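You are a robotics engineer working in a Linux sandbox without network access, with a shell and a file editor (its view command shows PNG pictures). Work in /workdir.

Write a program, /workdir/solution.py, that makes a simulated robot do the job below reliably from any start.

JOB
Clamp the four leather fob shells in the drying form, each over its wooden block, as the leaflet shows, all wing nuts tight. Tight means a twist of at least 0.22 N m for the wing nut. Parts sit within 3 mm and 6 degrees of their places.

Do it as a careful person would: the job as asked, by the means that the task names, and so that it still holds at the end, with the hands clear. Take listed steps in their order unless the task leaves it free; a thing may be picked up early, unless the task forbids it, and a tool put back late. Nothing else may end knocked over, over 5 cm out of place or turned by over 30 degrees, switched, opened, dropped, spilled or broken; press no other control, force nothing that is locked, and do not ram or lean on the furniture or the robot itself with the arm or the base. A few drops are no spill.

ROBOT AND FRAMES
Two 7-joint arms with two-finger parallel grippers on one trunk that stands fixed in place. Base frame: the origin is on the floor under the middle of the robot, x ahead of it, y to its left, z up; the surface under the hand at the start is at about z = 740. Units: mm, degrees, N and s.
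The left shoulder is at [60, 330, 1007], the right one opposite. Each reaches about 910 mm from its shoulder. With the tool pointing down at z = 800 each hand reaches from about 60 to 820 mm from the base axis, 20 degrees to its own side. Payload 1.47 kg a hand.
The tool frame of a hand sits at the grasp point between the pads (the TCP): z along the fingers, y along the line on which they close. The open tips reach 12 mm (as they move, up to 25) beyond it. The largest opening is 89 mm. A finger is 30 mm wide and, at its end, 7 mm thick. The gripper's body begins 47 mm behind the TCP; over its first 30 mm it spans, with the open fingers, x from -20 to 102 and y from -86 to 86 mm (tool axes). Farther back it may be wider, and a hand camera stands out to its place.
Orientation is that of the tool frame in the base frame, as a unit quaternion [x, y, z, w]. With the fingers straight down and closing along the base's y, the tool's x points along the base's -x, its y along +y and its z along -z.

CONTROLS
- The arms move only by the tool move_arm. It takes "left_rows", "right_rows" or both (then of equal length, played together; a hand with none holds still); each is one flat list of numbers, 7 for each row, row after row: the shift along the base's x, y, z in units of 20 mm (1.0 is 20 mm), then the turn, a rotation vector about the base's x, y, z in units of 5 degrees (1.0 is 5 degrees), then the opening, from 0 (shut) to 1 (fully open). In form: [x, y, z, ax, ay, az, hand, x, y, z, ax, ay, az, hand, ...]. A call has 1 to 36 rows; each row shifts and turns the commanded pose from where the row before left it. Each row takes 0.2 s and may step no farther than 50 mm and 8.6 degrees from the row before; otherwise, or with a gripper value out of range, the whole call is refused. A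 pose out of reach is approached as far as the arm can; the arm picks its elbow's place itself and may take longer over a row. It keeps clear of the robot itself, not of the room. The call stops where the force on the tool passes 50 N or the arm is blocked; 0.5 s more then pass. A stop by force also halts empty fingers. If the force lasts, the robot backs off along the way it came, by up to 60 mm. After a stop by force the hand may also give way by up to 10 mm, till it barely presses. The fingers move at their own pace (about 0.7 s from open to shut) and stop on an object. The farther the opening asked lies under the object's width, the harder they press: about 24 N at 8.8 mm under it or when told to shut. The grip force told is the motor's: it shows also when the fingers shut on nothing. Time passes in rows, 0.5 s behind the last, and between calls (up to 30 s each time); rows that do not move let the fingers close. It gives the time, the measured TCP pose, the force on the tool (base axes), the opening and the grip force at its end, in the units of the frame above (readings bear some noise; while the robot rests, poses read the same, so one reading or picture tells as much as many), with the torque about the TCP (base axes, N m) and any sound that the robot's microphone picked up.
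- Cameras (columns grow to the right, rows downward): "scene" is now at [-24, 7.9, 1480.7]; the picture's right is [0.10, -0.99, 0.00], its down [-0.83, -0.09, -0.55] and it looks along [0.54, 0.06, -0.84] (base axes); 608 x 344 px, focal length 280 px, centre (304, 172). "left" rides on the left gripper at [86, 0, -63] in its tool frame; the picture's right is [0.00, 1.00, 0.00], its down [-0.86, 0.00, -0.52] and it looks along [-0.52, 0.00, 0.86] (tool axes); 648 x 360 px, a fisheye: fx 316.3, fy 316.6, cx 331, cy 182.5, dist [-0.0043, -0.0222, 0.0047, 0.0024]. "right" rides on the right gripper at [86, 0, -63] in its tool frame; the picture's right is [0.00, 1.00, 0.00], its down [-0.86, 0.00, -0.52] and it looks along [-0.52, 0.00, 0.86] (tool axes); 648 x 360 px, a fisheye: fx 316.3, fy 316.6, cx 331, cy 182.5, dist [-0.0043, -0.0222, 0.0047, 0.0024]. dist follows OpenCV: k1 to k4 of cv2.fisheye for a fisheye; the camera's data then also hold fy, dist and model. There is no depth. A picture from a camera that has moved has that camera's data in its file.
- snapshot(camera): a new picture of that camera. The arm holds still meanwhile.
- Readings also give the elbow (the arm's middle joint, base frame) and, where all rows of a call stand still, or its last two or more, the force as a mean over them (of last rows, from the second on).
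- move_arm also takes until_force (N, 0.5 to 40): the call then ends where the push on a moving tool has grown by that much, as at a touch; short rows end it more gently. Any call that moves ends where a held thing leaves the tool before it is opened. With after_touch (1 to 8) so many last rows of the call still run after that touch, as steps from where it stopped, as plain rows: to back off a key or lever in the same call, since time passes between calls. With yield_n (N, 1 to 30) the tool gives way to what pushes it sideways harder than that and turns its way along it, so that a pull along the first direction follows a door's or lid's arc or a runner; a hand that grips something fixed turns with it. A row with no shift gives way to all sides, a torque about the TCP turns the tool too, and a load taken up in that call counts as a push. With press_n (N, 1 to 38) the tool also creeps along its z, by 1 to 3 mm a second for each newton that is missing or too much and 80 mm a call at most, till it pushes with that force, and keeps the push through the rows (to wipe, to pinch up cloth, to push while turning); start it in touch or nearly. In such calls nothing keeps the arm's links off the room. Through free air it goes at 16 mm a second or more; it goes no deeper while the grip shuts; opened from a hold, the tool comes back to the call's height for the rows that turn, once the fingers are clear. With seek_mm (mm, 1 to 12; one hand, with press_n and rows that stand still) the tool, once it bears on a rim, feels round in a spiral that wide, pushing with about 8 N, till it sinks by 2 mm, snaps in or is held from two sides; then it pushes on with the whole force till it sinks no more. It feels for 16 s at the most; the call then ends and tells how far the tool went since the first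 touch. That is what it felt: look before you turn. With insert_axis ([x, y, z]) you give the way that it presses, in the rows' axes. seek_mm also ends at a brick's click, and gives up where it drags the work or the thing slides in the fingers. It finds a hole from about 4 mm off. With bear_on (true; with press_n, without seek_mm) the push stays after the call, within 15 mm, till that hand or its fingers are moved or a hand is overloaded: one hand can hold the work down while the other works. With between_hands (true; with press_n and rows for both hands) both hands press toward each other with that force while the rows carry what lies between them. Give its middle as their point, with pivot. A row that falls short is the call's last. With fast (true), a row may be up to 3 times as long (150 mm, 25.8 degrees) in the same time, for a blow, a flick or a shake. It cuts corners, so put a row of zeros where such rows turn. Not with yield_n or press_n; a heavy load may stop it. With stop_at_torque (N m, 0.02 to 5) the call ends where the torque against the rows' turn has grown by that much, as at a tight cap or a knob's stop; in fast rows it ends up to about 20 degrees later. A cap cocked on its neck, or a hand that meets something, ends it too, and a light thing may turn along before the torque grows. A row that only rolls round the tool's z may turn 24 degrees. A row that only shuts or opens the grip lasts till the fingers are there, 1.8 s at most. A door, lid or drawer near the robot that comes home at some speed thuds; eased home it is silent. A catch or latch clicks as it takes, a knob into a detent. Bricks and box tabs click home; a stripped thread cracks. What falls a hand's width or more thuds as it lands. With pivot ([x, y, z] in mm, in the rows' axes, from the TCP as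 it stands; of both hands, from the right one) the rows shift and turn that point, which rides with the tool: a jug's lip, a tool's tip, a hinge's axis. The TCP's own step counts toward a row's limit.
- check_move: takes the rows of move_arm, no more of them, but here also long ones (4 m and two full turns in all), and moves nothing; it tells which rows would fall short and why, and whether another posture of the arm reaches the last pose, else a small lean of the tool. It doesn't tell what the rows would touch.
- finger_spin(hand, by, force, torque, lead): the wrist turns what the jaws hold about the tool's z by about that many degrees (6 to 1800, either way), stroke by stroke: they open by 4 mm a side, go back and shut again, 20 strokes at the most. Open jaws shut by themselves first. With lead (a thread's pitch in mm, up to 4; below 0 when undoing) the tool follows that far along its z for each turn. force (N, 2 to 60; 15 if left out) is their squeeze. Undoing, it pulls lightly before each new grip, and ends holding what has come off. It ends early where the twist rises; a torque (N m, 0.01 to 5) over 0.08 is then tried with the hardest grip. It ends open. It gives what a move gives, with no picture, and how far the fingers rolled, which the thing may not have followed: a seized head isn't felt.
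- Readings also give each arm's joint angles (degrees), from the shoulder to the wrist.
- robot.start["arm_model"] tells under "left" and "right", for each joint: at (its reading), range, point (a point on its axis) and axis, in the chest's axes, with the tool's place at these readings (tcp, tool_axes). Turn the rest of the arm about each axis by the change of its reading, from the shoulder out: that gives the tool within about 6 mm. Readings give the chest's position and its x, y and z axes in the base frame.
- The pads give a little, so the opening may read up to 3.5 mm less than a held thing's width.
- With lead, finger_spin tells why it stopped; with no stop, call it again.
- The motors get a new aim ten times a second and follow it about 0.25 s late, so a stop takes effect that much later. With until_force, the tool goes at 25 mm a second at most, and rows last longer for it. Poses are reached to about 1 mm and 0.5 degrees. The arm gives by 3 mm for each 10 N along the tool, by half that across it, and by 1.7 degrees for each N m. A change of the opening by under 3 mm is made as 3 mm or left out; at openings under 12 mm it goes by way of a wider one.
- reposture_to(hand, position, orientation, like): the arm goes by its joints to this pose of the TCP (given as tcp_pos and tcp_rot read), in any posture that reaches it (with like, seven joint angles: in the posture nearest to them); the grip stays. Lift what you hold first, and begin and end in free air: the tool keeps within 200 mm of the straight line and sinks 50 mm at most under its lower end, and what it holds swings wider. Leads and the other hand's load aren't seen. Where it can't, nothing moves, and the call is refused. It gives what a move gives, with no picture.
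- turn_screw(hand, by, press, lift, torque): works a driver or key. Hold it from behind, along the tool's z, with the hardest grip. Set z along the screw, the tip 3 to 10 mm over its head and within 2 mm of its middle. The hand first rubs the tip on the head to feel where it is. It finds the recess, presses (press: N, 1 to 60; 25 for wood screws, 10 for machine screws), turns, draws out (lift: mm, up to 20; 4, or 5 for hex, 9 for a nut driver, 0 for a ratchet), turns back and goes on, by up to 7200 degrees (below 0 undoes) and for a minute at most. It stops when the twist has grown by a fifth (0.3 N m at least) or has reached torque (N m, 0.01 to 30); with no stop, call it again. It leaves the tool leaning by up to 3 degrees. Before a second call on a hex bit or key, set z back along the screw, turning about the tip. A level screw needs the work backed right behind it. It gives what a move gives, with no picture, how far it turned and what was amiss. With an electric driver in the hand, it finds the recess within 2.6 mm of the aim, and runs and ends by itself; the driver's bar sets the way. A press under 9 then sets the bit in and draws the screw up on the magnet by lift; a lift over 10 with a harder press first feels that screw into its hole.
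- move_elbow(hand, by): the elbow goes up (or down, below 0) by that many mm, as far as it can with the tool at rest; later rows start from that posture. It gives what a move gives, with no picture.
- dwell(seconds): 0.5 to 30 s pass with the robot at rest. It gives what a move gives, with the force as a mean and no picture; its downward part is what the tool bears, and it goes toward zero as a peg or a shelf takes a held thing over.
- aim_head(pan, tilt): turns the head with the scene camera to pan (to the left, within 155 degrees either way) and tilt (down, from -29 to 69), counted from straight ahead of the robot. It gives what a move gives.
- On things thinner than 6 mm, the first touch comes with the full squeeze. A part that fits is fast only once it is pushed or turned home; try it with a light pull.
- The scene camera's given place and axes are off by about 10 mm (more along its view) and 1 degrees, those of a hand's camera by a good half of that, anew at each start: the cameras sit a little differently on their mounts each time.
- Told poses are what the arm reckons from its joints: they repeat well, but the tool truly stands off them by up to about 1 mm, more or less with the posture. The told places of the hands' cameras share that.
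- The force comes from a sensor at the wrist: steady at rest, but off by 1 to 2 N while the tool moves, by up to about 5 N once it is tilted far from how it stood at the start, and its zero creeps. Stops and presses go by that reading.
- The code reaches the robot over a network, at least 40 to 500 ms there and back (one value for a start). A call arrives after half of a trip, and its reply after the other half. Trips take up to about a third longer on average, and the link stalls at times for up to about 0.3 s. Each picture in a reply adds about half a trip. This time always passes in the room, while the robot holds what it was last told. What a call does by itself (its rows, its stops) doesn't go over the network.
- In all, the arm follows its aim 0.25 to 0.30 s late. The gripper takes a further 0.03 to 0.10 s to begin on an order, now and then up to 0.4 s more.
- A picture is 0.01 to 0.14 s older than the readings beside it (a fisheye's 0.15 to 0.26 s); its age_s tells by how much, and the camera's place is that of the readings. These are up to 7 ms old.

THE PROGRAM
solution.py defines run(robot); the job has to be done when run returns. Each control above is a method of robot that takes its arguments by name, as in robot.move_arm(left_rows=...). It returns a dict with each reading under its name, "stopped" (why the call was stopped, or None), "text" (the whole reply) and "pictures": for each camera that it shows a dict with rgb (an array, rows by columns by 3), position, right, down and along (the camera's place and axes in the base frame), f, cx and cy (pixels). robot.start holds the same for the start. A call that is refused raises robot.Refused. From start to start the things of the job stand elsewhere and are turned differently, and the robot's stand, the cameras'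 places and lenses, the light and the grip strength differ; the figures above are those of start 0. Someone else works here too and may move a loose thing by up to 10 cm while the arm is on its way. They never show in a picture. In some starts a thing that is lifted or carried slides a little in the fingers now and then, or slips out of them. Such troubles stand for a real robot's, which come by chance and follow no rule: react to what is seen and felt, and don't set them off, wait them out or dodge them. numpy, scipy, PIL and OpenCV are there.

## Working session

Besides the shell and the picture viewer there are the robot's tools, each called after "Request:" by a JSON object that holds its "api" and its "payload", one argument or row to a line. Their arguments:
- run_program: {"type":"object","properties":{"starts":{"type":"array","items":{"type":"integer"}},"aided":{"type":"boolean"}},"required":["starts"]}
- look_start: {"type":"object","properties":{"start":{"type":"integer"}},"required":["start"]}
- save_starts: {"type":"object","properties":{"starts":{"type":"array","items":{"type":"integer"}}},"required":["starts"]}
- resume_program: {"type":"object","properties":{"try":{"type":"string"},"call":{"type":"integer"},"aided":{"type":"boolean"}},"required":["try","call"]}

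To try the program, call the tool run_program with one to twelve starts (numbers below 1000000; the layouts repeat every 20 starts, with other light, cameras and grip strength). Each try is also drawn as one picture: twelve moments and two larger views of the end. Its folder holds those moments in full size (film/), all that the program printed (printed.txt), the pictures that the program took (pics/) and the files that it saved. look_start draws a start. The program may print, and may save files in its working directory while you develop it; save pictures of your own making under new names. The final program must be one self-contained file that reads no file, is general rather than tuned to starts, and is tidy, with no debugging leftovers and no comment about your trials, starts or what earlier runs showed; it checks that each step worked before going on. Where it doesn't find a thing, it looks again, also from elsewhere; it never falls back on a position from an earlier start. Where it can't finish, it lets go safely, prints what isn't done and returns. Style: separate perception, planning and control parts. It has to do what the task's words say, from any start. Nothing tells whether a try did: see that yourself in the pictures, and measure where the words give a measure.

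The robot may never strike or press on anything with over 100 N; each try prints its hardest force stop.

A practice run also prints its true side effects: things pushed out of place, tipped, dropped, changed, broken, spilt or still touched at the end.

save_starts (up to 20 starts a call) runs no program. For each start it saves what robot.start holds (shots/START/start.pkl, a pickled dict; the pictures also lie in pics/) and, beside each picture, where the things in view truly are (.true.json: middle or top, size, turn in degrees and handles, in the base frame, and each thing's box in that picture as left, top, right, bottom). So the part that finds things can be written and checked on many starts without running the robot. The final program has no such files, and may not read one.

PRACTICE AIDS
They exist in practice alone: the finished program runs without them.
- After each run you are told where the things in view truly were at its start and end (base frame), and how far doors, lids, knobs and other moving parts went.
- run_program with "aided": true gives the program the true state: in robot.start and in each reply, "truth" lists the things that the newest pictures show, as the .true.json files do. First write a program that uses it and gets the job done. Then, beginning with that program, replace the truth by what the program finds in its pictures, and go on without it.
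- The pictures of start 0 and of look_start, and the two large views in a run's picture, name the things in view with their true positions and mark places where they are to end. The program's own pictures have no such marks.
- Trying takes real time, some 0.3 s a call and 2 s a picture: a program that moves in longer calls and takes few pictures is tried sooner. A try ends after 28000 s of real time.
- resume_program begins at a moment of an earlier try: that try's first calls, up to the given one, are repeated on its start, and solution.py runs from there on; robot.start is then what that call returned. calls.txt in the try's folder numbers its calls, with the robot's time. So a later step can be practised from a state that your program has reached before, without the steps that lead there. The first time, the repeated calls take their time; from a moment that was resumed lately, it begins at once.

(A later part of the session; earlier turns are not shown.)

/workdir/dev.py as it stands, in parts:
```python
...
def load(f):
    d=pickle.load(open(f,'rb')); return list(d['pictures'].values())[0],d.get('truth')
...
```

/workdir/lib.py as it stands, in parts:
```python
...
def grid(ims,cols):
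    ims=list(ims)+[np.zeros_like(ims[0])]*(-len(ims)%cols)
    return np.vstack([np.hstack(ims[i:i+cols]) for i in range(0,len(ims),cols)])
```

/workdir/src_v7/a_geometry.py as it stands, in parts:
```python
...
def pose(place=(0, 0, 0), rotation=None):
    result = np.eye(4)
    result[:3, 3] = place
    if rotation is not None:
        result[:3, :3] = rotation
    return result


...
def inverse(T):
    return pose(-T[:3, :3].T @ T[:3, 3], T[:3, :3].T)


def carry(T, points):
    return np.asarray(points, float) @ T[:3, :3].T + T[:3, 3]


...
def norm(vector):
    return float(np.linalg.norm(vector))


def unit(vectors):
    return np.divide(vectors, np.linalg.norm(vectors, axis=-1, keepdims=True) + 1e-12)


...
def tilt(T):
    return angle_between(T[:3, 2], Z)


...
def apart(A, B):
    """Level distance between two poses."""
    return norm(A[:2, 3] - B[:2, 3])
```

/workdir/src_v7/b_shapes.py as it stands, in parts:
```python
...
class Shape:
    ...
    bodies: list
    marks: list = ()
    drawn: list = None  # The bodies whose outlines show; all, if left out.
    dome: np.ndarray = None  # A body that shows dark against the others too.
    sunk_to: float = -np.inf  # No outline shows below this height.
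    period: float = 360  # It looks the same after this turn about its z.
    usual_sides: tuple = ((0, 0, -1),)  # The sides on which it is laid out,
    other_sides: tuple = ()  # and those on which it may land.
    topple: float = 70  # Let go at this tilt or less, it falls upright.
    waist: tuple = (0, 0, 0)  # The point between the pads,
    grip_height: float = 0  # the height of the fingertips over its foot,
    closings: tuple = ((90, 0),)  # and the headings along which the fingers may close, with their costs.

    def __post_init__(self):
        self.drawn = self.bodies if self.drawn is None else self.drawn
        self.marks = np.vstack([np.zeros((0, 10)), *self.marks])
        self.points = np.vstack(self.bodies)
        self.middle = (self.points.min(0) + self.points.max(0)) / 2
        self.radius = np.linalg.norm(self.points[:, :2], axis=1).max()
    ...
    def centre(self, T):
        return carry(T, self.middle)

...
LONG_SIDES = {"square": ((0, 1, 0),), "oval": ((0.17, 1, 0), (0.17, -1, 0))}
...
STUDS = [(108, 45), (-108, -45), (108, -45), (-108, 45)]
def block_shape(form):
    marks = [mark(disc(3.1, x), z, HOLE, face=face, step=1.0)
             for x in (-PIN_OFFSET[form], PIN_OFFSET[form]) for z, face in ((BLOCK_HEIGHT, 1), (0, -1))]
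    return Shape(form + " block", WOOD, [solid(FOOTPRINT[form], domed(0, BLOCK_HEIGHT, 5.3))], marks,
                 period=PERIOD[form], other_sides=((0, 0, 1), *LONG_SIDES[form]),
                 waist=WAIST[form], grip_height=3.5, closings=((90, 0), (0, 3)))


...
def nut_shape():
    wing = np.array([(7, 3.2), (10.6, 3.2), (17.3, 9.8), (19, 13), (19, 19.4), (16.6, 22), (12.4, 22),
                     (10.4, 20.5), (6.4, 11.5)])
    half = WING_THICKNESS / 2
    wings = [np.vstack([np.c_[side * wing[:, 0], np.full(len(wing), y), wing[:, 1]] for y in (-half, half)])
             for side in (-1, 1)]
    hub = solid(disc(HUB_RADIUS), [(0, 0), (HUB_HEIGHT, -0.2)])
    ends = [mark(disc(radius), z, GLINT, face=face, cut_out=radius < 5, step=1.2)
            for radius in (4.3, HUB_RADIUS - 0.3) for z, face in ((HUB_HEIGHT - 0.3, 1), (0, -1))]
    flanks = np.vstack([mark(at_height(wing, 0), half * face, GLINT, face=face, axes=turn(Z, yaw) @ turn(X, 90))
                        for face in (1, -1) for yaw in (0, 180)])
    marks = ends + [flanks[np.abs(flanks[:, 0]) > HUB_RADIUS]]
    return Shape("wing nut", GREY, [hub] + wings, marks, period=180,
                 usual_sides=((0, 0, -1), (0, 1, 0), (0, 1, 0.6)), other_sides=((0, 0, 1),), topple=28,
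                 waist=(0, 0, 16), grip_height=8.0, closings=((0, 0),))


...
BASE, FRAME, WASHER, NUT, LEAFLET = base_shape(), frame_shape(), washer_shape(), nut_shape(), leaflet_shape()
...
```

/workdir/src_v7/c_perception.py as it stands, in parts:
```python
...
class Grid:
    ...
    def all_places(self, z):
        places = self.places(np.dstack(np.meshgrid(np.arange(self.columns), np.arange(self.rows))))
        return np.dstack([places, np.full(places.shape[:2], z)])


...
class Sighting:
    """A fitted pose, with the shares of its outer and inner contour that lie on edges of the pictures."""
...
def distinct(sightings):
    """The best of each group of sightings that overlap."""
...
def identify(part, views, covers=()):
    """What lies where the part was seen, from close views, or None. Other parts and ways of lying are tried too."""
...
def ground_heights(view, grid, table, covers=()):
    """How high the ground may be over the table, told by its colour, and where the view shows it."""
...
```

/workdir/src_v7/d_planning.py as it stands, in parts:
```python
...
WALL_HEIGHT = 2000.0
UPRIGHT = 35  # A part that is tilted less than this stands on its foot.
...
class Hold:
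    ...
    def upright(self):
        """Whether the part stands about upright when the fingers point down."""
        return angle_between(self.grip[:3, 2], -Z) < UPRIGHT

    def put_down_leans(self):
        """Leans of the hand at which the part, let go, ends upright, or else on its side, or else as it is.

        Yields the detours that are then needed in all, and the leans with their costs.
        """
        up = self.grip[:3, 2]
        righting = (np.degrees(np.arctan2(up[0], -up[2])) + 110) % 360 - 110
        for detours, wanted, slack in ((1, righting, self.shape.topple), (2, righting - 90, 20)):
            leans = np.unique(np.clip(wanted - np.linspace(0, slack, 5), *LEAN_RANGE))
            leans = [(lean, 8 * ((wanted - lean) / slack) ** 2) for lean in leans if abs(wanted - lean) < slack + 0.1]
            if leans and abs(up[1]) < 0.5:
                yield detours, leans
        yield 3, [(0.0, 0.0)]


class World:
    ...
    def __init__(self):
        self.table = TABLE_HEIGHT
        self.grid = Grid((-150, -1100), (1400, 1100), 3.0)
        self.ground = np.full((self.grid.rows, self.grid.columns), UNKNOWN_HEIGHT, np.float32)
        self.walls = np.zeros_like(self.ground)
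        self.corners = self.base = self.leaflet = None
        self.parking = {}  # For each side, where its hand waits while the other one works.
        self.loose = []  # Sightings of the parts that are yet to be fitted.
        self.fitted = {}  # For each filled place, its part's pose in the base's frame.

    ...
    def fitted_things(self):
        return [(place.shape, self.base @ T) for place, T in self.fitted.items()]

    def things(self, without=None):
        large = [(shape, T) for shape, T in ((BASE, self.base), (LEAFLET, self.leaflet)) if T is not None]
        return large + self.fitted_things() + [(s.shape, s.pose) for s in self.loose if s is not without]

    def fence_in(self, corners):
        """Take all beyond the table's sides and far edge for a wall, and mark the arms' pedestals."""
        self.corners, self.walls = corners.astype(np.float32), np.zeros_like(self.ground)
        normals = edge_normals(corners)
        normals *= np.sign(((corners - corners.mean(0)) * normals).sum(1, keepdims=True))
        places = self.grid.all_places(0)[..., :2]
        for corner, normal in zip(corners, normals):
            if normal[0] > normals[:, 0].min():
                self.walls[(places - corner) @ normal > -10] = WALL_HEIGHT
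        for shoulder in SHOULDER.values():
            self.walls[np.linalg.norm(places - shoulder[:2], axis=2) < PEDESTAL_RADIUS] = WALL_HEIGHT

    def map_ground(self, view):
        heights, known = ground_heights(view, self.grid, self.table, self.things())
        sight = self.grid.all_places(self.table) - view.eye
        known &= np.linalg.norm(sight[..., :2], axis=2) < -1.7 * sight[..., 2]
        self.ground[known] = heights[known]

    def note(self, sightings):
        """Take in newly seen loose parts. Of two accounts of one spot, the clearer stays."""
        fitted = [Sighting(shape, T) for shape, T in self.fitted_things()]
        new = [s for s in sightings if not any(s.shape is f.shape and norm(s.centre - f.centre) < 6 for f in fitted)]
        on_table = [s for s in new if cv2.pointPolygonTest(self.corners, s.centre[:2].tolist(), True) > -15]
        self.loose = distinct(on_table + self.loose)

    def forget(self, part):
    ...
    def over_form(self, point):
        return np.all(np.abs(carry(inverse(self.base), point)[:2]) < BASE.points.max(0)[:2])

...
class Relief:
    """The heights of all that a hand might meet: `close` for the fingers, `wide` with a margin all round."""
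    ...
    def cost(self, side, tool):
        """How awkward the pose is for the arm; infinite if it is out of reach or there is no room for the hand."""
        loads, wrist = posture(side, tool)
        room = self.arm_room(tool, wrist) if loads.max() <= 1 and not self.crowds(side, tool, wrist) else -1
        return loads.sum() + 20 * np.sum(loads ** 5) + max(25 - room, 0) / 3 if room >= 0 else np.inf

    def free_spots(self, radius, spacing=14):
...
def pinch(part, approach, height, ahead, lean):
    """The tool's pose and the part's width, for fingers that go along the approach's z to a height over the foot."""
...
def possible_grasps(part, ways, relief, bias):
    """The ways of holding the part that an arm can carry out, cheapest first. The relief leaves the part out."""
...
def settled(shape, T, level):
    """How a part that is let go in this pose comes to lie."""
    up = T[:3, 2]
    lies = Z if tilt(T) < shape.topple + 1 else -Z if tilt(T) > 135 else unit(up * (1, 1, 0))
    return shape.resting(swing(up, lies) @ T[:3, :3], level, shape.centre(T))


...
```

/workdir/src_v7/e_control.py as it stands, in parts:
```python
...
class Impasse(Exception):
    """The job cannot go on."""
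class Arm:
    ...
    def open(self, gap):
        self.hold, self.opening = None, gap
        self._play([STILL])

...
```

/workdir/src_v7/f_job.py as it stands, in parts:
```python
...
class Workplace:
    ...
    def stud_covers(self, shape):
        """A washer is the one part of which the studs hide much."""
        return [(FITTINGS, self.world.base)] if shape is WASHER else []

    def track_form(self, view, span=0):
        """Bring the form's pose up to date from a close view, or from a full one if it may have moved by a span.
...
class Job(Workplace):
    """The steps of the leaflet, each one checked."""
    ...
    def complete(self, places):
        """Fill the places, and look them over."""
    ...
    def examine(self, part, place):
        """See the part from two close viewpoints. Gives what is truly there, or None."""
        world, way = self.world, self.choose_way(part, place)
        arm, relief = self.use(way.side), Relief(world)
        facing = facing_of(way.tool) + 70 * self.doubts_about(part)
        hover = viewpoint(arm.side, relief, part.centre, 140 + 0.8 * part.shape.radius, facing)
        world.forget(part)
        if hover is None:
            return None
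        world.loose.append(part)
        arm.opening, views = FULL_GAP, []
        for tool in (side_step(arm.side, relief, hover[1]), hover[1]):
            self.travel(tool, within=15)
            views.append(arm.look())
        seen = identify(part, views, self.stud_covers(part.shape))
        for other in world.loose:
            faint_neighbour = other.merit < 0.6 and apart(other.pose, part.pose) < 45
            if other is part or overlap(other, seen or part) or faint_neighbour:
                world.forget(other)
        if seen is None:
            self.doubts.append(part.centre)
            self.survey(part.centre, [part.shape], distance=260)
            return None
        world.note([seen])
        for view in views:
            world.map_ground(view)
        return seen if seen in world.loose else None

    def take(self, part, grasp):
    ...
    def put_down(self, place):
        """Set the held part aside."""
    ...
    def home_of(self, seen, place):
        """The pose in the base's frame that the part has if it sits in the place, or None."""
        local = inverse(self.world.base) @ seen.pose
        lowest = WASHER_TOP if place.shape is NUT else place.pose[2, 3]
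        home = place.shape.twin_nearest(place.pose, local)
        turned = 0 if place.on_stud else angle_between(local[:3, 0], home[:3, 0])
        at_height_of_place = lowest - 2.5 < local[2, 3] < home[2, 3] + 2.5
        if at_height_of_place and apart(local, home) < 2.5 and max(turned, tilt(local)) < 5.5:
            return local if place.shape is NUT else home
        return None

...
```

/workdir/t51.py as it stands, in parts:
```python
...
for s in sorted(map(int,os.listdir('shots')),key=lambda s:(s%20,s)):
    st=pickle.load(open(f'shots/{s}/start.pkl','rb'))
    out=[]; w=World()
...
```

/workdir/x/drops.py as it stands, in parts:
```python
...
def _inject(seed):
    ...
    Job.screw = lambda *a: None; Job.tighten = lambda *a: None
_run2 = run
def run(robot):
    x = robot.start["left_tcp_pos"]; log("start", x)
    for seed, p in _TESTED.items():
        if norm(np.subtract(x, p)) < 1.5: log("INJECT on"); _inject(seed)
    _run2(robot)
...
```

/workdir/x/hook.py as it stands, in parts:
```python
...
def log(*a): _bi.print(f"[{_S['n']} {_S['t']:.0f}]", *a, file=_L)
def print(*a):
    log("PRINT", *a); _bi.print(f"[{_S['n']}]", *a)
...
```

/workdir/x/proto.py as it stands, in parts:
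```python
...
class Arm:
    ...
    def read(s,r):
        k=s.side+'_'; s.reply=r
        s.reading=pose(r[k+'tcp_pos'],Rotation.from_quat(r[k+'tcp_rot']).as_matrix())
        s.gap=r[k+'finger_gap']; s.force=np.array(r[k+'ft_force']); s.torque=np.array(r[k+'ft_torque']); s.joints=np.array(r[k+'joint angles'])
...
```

```bash
cd /workdir; python3 - <<'EOF'
import re
def sub(f,a,b,n=1):
    s=open(f).read(); assert s.count(a)>=1,(f,a); assert n!=1 or s.count(a)==1,(f,a,s.count(a)); open(f,'w').write(s.replace(a,b))
f='src/b_shapes.py'
sub(f,"""    topple: float = 70  # Let go at this tilt or less, it falls upright.
""","""    topple: float = 70  # Let go at this tilt or less, it falls upright.
    on_side: tuple = ()  # The best tilt at which to let it go so that it stays on its side, and the slack in that.
""")
sub(f,"""other_sides=((0, 0, 1), *LONG_SIDES[form]),
""","""other_sides=((0, 0, 1), *LONG_SIDES[form]), topple=60, on_side=(92, 2),
""")
sub(f,"""other_sides=((0, 0, 1),), topple=28,
""","""other_sides=((0, 0, 1),), topple=28,
                 on_side=(90, 20),""".rstrip('\n')+"@@")
sub(f,"""@@                 waist=(0, 0, 16)""",""" waist=(0, 0, 16)""")
f='src/d_planning.py'
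sub(f,"""        for detours, wanted, slack in ((1, righting, self.shape.topple), (2, righting - 90, 20)):
            leans = np.unique""","""        for detours, (best_tilt, slack) in enumerate(filter(None, [(0, self.shape.topple), self.shape.on_side]), 1):
            wanted = righting - best_tilt
            leans = np.unique""")
sub(f,"""    lies = Z if tilt(T) < shape.topple + 1 else -Z if tilt(T) > 135 else unit(up * (1, 1, 0))
""","""    lies = Z if tilt(T) < shape.topple + 1 else unit(up * (1, 1, 0)) if shape.on_side and tilt(T) < 135 else -Z
""")
sub(f,"""        self.corners = self.base = self.leaflet = None
""","""        self.fences = []  # A point and the outward normal of each wall.
        self.corners = self.base = self.leaflet = None
""")
sub(f,"""        places = self.grid.all_places(0)[..., :2]
        for corner, normal in zip(corners, normals):
            if normal[0] > normals[:, 0].min():
                self.walls[(places - corner) @ normal > -10] = WALL_HEIGHT
        for shoulder""","""        self.fences = [(corner, normal) for corner, normal in zip(corners, normals) if normal[0] > normals[:, 0].min()]
        places = self.grid.all_places(0)[..., :2]
        self.walls[self.wall_distance(places) < 10] = WALL_HEIGHT
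        for shoulder""")
sub(f,"""    def map_ground(self, view):
        heights, known = ground_heights(view, self.grid, self.table, self.things())""","""    def wall_distance(self, places):
        return np.min([(corner - places) @ normal for corner, normal in self.fences], axis=0, initial=np.inf)

    def map_ground(self, view):
        heights, known = ground_heights(view, self.grid, self.table, self.things())""")
sub(f,"""        fitted = [Sighting(shape, T) for shape, T in self.fitted_things()]
        new = [s for s in sightings if not any(s.shape is f.shape and norm(s.centre - f.centre) < 6 for f in fitted)]
        on_table = [s for s in new if cv2.pointPolygonTest(self.corners, s.centre[:2].tolist(), True) > -15]
        self.loose = distinct(on_table + self.loose)
""","""        self.loose = distinct([part for part in sightings if self.may_be_loose(part)] + self.loose)

    def may_be_loose(self, part):
        \"\"\"Whether the part is on the table, and is neither a fitted one nor lies where a stud stands.\"\"\"
        fitted = [part.centre - shape.centre(T) for shape, T in self.fitted_things() if shape is part.shape]
        stud_distance = np.linalg.norm(carry(inverse(self.base), part.centre)[:2] - STUDS, axis=1).min()
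        return (cv2.pointPolygonTest(self.corners, part.centre[:2].tolist(), True) > -15
                and not any(norm(offset[:2]) < 8 and offset[2] < 6 for offset in fitted)
                and (stud_distance > 9 or tilt(part.pose) < UPRIGHT))
""")
sub(f,"""        return loads.sum() + 20 * np.sum(loads ** 5) + max(25 - room, 0) / 3 if room >= 0 else np.inf
""","""        elbow_room = self.world.wall_distance(wrist[:2])
        strain = loads.sum() + 20 * np.sum(loads ** 5)
        return strain + max(25 - room, 0) / 3 + max(220 - elbow_room, 0) / 12 if room >= 0 else np.inf
""")
f='src/f_job.py'
sub(f,"""        seen = identify(part, views, self.stud_covers(part.shape))
""","""        if world.over_form(part.centre):
            self.track_form(views[-1])
        seen = identify(part, views, self.stud_covers(part.shape))
""")
sub(f,"""        \"\"\"The pose in the base's frame that the part has if it sits in the place, or None.\"\"\"
""","""        \"\"\"The pose in the base's frame that the part has if it sits in the place, or None.

        A part that is near its place and has sunk to its height is held there by its pins, block or studs.
        \"\"\"
""")
sub(f,"""        at_height_of_place = lowest - 2.5 < local[2, 3] < home[2, 3] + 2.5
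        if at_height_of_place and apart(local, home) < 2.5 and max(turned, tilt(local)) < 5.5:
""","""        sunk = lowest - 4 < local[2, 3] < home[2, 3] + 2.5 and tilt(local) < (15 if place.shape is WASHER else 5.5)
        if sunk and apart(local, home) < 4 and turned < 5.5:
""")
EOF
grep -n "on_side" -B1 -A1 src/b_shapes.py; awk 'length>120' src/*.py; python3 t32.py | grep -v "^layout" | head -22; python3 t66.py
```

```text
89-    topple: float = 70  # Let go at this tilt or less, it falls upright.
90:    on_side: tuple = ()  # The best tilt at which to let it go so that it stays on its side, and the slack in that.
91-    waist: tuple = (0, 0, 0)  # The point between the pads,
--
145-    return Shape(form + " block", WOOD, [solid(FOOTPRINT[form], domed(0, BLOCK_HEIGHT, 5.3))], marks,
146:                 period=PERIOD[form], other_sides=((0, 0, 1), *LONG_SIDES[form]), topple=60, on_side=(92, 2),
147-                 waist=WAIST[form], grip_height=3.5, closings=((90, 0), (0, 3)))
--
202-                 usual_sides=((0, 0, -1), (0, 1, 0), (0, 1, 0.6)), other_sides=((0, 0, 1),), topple=28,
203:                 on_side=(90, 20), waist=(0, 0, 16), grip_height=8.0, closings=((0, 0),))
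204-
      l0(1) l0(2) l0(4) l0(3) | l0(1) l0(3) l0(19) l0(5) | l0(1) | r0(5) r0(2) r0(6) r0(7) | r1r0(0) r0(3) r1r0(0) r0(4) | ['r0', 'r0', 'l0', 'l0']
      l0(4) l0(3) l0(4) l0(2) | l0(1) l0(2) l0(7) l0(7) | r0(9) | r0(2) r0(5) r0(7) r0(7) | r0(2) r1r0(1) r1r0(2) r0(1) | ['r2', 'l0', 'l1', 'l0']
      l0(4) l0(9) l0(5) l0(20) | l0(2) l0(5) l0(17) l0(1) | l0(3) | r0(6) r0(4) r0(7) r0(7) | r0(3) r3r1r0(1) r1r0(1) r0(1) | ['r0', 'r0', 'l0', 'l0']
      l0(5) l0(1) l0(0) l0(4) | l0(0) l0(2) l0(15) l0(2) | l0(2) | r0(4) r0(5) r0(2) r0(17) | r0(1) r0(6) r1r0(2) | ['r0', 'l0', 'l0', 'l0']
      l0(6) l0(2) l0(0) l0(0) | l0(0) l0(1) l0(7) l0(1) | l0(1) | r0(7) l0(9) l0(0) l0(14) | r0(8) r0(30) r1r0(7) r1l0(6) | ['r3', 'l0', 'r0', 'l0']
      l0(1) r0(22) l0(16) l0(4) | l0(1) l0(21) l0(12) l0(1) |  |  |  | ['r0', 'l0', 'r0', 'l6']
      l0(2) l0(2) l0(7) l0(4) | l0(1) l0(1) l0(8) l0(5) | l0(3) | r0(5) r0(2) r0(5) r0(16) | l1l0(0) r0(6) r0(3) r1r0(14) | ['l0', 'r0', 'l0', 'l0']
      l0(7) l0(1) l0(9) l0(15) | l0(0) l0(1) l0(2) l0(3) | l0(1) | r0(4) r0(7) r0(2) l0(18) | r0(4) r0(8) r1r0(0) r1r0(16) | ['r0', 'l0', 'l0', 'l0']
      l0(2) l0(1) l0(3) l0(5) | l0(0) l0(0) l0(2) l0(2) | l0(2) | r0(4) r0(15) r0(2) r0(18) | r1r0(0) r1r0(14) r0(1) r0(42) | ['r0', 'l0', 'l0', 'l0']
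      l0(1) l0(2) l0(19) l0(8) | l0(1) l0(7) l0(9) l0(5) | l0(2) | r0(4) r0(2) r0(4) r0(17) | l1l0(3) r0(6) r0(3) r1r0(15) | ['r0', 'l0', 'l0', 'l0']
      r0(8) r0(10) r0(0) l0(11) | l0(1) l0(16) l0(3) l0(2) | l0(1) | r0(4) r0(1) r0(3) r0(10) | r0(1) r1r0(3) r0(2) r3r1r0(8) | ['r0', 'r0', 'r0', 'l0']
      l0(8) l0(3) l0(1) l0(19) | l0(2) l0(1) l0(3) l0(6) | l0(5) | l0(1) l0(1) r0(10) r0(8) | l1l0(4) r0(4) r0(2) r0(4) | ['l0', 'r0', 'l0', 'l0']
      l0(24) l0(5) l0(4) l0(1) | l0(1) l0(6) l0(4) l0(1) | l0(0) | r0(5) r0(2) r0(5) r0(6) | r1r0(1) r1r0(0) r0(0) r0(0) | ['r0', 'r0', 'r1', 'l0']
      l0(7) l0(7) l0(3) l0(6) | l0(2) l0(2) l0(18) l0(8) | r0(4) | r0(2) r0(4) r0(7) r0(9) | r0(3) r0(4) r3r1r0(1) r1r0(3) | ['l0', 'r0', 'l0', 'l0']
      l0(0) l0(1) l0(1) l0(3) | l0(0) l0(1) l0(18) l0(3) | l0(1) | r0(5) l0(11) l0(0) l0(15) | r0(6) r0(28) r1r0(0) r1l0(5) | ['r1', 'l0', 'l0', 'l0']
      l0(4) l0(5) l0(8) l0(4) | l0(1) l0(0) l0(5) l0(5) | l0(0) | r0(5) r0(2) r0(4) r0(7) | r1r0(3) r0(3) r0(0) r3r1r0(7) | ['r0', 'r0', 'l0', 'l0']
      l0(1) l0(1) l0(4) l0(4) | l0(1) l0(0) l0(2) l0(4) | l0(3) | r0(5) r0(2) r0(5) r0(16) | r1r0(1) r0(2) r0(3) r1r0(15) | ['r0', 'l0', 'l0', 'l0']
      l0(5) l0(2) l0(4) l0(4) | l0(1) l0(0) l0(4) l0(4) | l0(3) | r0(5) r0(2) r0(5) r0(17) | r1r0(0) r0(2)  NONE[192.6 174.2 747.6] r1r0(15) | ['l0', 'l0', 'l0', 'l0']
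      r0(8) r0(3) l0(6) l0(2) | l0(1) l0(7) l0(10) l0(5) | l0(1) | r0(5) r0(2) r0(5) r0(8) |  NONE[ 631.8 -187.7  748.4] r0(1) r0(3) r1r0(2) | ['r0', 'r0', 'l0', 'l0']
      l0(4) l0(4) l0(1) l0(4) | l0(0) l0(0) l0(9) l0(3) | l0(1) | r0(4) r0(8) r0(2) r0(18) | l1l0(4) r0(12) r0(2) r1r0(16) | ['r0', 'l0', 'r0', 'l0']
ok  L9 wing nut t180 at [-219.  122.] leaf -14: l2(ln55 t95 up10) l1(ln69 t21 up0) l0 2s
ok  L9 square shell t180 at [ -49. -124.] leaf -227: l1(ln77 t73 up0) l0 1s
ok  L9 square shell t180 at [-180.   27.] leaf -88: l1(ln77 t73 up0) l0 1s
ok  L9 square block t180 at [-174.   44.] leaf -77: l2(ln58 t92 up0) l1(ln45 t45 up1) l0 2s
ok  L9 square block t180 at [205.  21.] leaf -71: r2(ln58 t92 up0) r1(ln60 t30 up2) r0 2s
ok  L9 oval shell t180 at [-201.  110.] leaf -3: l3(ln0 t180 up0) l1(ln77 t73 up0) l0 1s
ok  L9 wing nut t180 at [-216.  -46.] leaf -182: l2(ln70 t110 up10) l1(ln62 t28 up0) l0 2s
ok  L9 oval block t180 at [-193.  -40.] leaf -164: l2(ln58 t92 up0) l1(ln45 t45 up1) l0 2s
ok  L9 square shell t180 at [181.  21.] leaf -50: r1(ln77 t73 up0) l0 1s
ok  L9 square block t180 at [212.  24.] leaf -59: r2(ln58 t92 up0) r1(ln60 t30 up2) r0 2s
ok  L9 oval shell t180 at [211.  31.] leaf -44: r1(ln77 t73 up0) r0 1s
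ok  L2 oval block t180 at [ -57. -133.] leaf -259: r2(ln58 t92 up0) r1(ln45 t45 up1) r0 2s
ok  L2 square shell t180 at [   0. -144.] leaf -237: r1(ln77 t73 up0) r0 1s
ok  L2 oval block t180 at [ 194. -102.] leaf -174: r2(ln58 t92 up0) r1(ln45 t45 up1) r0 2s
ok  L2 oval shell t180 at [-110. -145.] leaf -254: r3(ln0 t180 up0) l1(ln77 t73 up0) l0 1s
ok  L2 oval shell t180 at [  47. -158.] leaf -242: r1(ln77 t73 up0) r0 1s
ok  L5 oval block t180 at [  4. 133.] leaf -46: r3(ln0 t155 up0) r2(ln58 t92 up0) r1(ln60 t30 up2) r0 2s
ok  L5 square shell t180 at [-173. -134.] leaf -254: l1(ln77 t73 up0) r0 1s
ok  L5 square block t180 at [169.  61.] leaf -140: r2(ln58 t92 up0) r1(ln60 t30 up2) r0 2s
ok  L5 square shell t180 at [  46. -132.] leaf -290: l1(ln77 t73 up0) r0 1s
ok  L5 oval shell t180 at [204. -93.] leaf -288: r1(ln77 t73 up0) r0 1s
ok  L5 oval shell t180 at [-216. -120.] leaf -235: l1(ln77 t73 up0) l0 1s
ok  L5 square block t180 at [-23. 104.] leaf -62: drag(47->0) l2(ln58 t92 up0) l1(ln60 t30 up2) l0 2s
ok  L5 oval shell t180 at [ 47. 158.] leaf -4: r3(ln0 t155 up0) l1(ln77 t73 up0) r0 1s
ok  L14 wing nut t180 at [-182.  -89.] leaf -296: l2(ln70 t110 up10) l1(ln69 t21 up0) l0 2s
ok  L14 oval block t90 at [106. 152.] leaf -2: drag(999->4) r1(ln20 t45 up2) r0 1s
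ok  L14 oval shell t180 at [-206.   71.] leaf -114: l1(ln77 t73 up0) l0 1s
ok  L14 wing nut t180 at [-180.   55.] leaf -146: l2(ln70 t110 up10) l1(ln69 t21 up0) l0 2s
ok  L14 square shell t180 at [-129.  119.] leaf -57: l3(ln0 t180 up0) l1(ln77 t73 up0) l0 1s
ok  L14 square block t180 at [-183. -104.] leaf -304: l2(ln58 t92 up0) l1(ln60 t30 up2) l0 2s
ok  L14 oval shell t180 at [-112. -120.] leaf -290: l1(ln77 t73 up0) r0 1s
ok  L14 wing nut t180 at [-165.  -29.] leaf -236: drag(52->0) l2(ln70 t110 up10) l1(ln69 t21 up0) l0 2s
ok  L14 square shell t180 at [  17. -167.] leaf -307: l1(ln77 t73 up0) l0 1s
```

```bash
cd /workdir; python3 - <<'EOF'
import pickle,re
P={s:tuple(pickle.load(open(f'shots/{s}/start.pkl','rb'))['left_tcp_pos']) for s in (1001,1008,1011,1014,1023,1036,1047,1002,1029,1030)}
print(P)
s=open('x/drops.py').read()
s=s[:s.index('_run2 = run')]
s+='''def _flips():
    """Turn each block and shell upside down once, and stop when the shells are on."""
    fetch = Job.fetch; flipped = set(); complete = Job.complete
    def fetch2(j, part, place):
        if place in flipped: return fetch(j, part, place)
        part = j.examine(part, place)
        if part is None or part.shape is not place.shape: return
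        flipped.add(place); T = part.pose; ways = []
        for sign in (1, -1):
            across = sign * T[:3, 0]; down = -T[:3, 2]
            ways.append((0, *pinch(part, pose(carry(T, part.shape.waist), np.column_stack([np.cross(across, down), across, down])), 4.0, 0, -28)))
        grasps = possible_grasps(part, ways, Relief(j.world, without=part), j.effort)
        if not grasps or grasps[0].cramped > 25: log("INJECT no flip"); return
        log("INJECT flip"); j.take(part, grasps[0])
        j.arm.hold.put_down_leans = lambda: iter([(3, [(80.0, 0)])])
        j.put_down(place)
    def complete2(j, places):
        if places[0].shape is FRAME: raise Impasse("the test is over")
        complete(j, places)
    Job.fetch = fetch2; Job.complete = complete2
_run2 = run
def run(robot):
    x = robot.start["left_tcp_pos"]; log("start", x)
    for seed, p in _TESTED.items():
        if norm(np.subtract(x, p)) < 1.5: log("INJECT on"); _flips() if seed in (1001, 1008) else _inject(seed)
    _run2(robot)
_TESTED = %r
''' % {k:tuple(map(float,P[k])) for k in (1001,1008,1011,1014,1023,1036,1047,1002)}
open('x/drops.py','w').write(s)
EOF
tail -3 x/drops.py; ./mk.sh x/hook.py x/drops.py; python3 -m pyflakes src/f_job.py 2>/dev/null | head -3; cat src/[a-f]_*.py > /tmp/s.py; python3 -m pyflakes /tmp/s.py
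```

```text
{1001: (456.0, 80.7, 1024.7), 1008: (446.8, 236.8, 1055.1), 1011: (379.6, 264.4, 1090.0), 1014: (295.5, 654.1, 1033.3), 1023: (415.1, 204.7, 1090.3), 1036: (421.7, 287.4, 1041.8), 1047: (409.1, 217.2, 1072.2), 1002: (414.9, 205.0, 1064.2), 1029: (437.0, 306.5, 1004.9), 1030: (380.8, 90.7, 1082.1)}
        if norm(np.subtract(x, p)) < 1.5: log("INJECT on"); _flips() if seed in (1001, 1008) else _inject(seed)
    _run2(robot)
_TESTED = {1001: (456.0, 80.7, 1024.7), 1008: (446.8, 236.8, 1055.1), 1011: (379.6, 264.4, 1090.0), 1014: (295.5, 654.1, 1033.3), 1023: (415.1, 204.7, 1090.3), 1036: (421.7, 287.4, 1041.8), 1047: (409.1, 217.2, 1072.2), 1002: (414.9, 205.0, 1064.2)}
2396 solution.py
python3.13: No module named pyflakes
```

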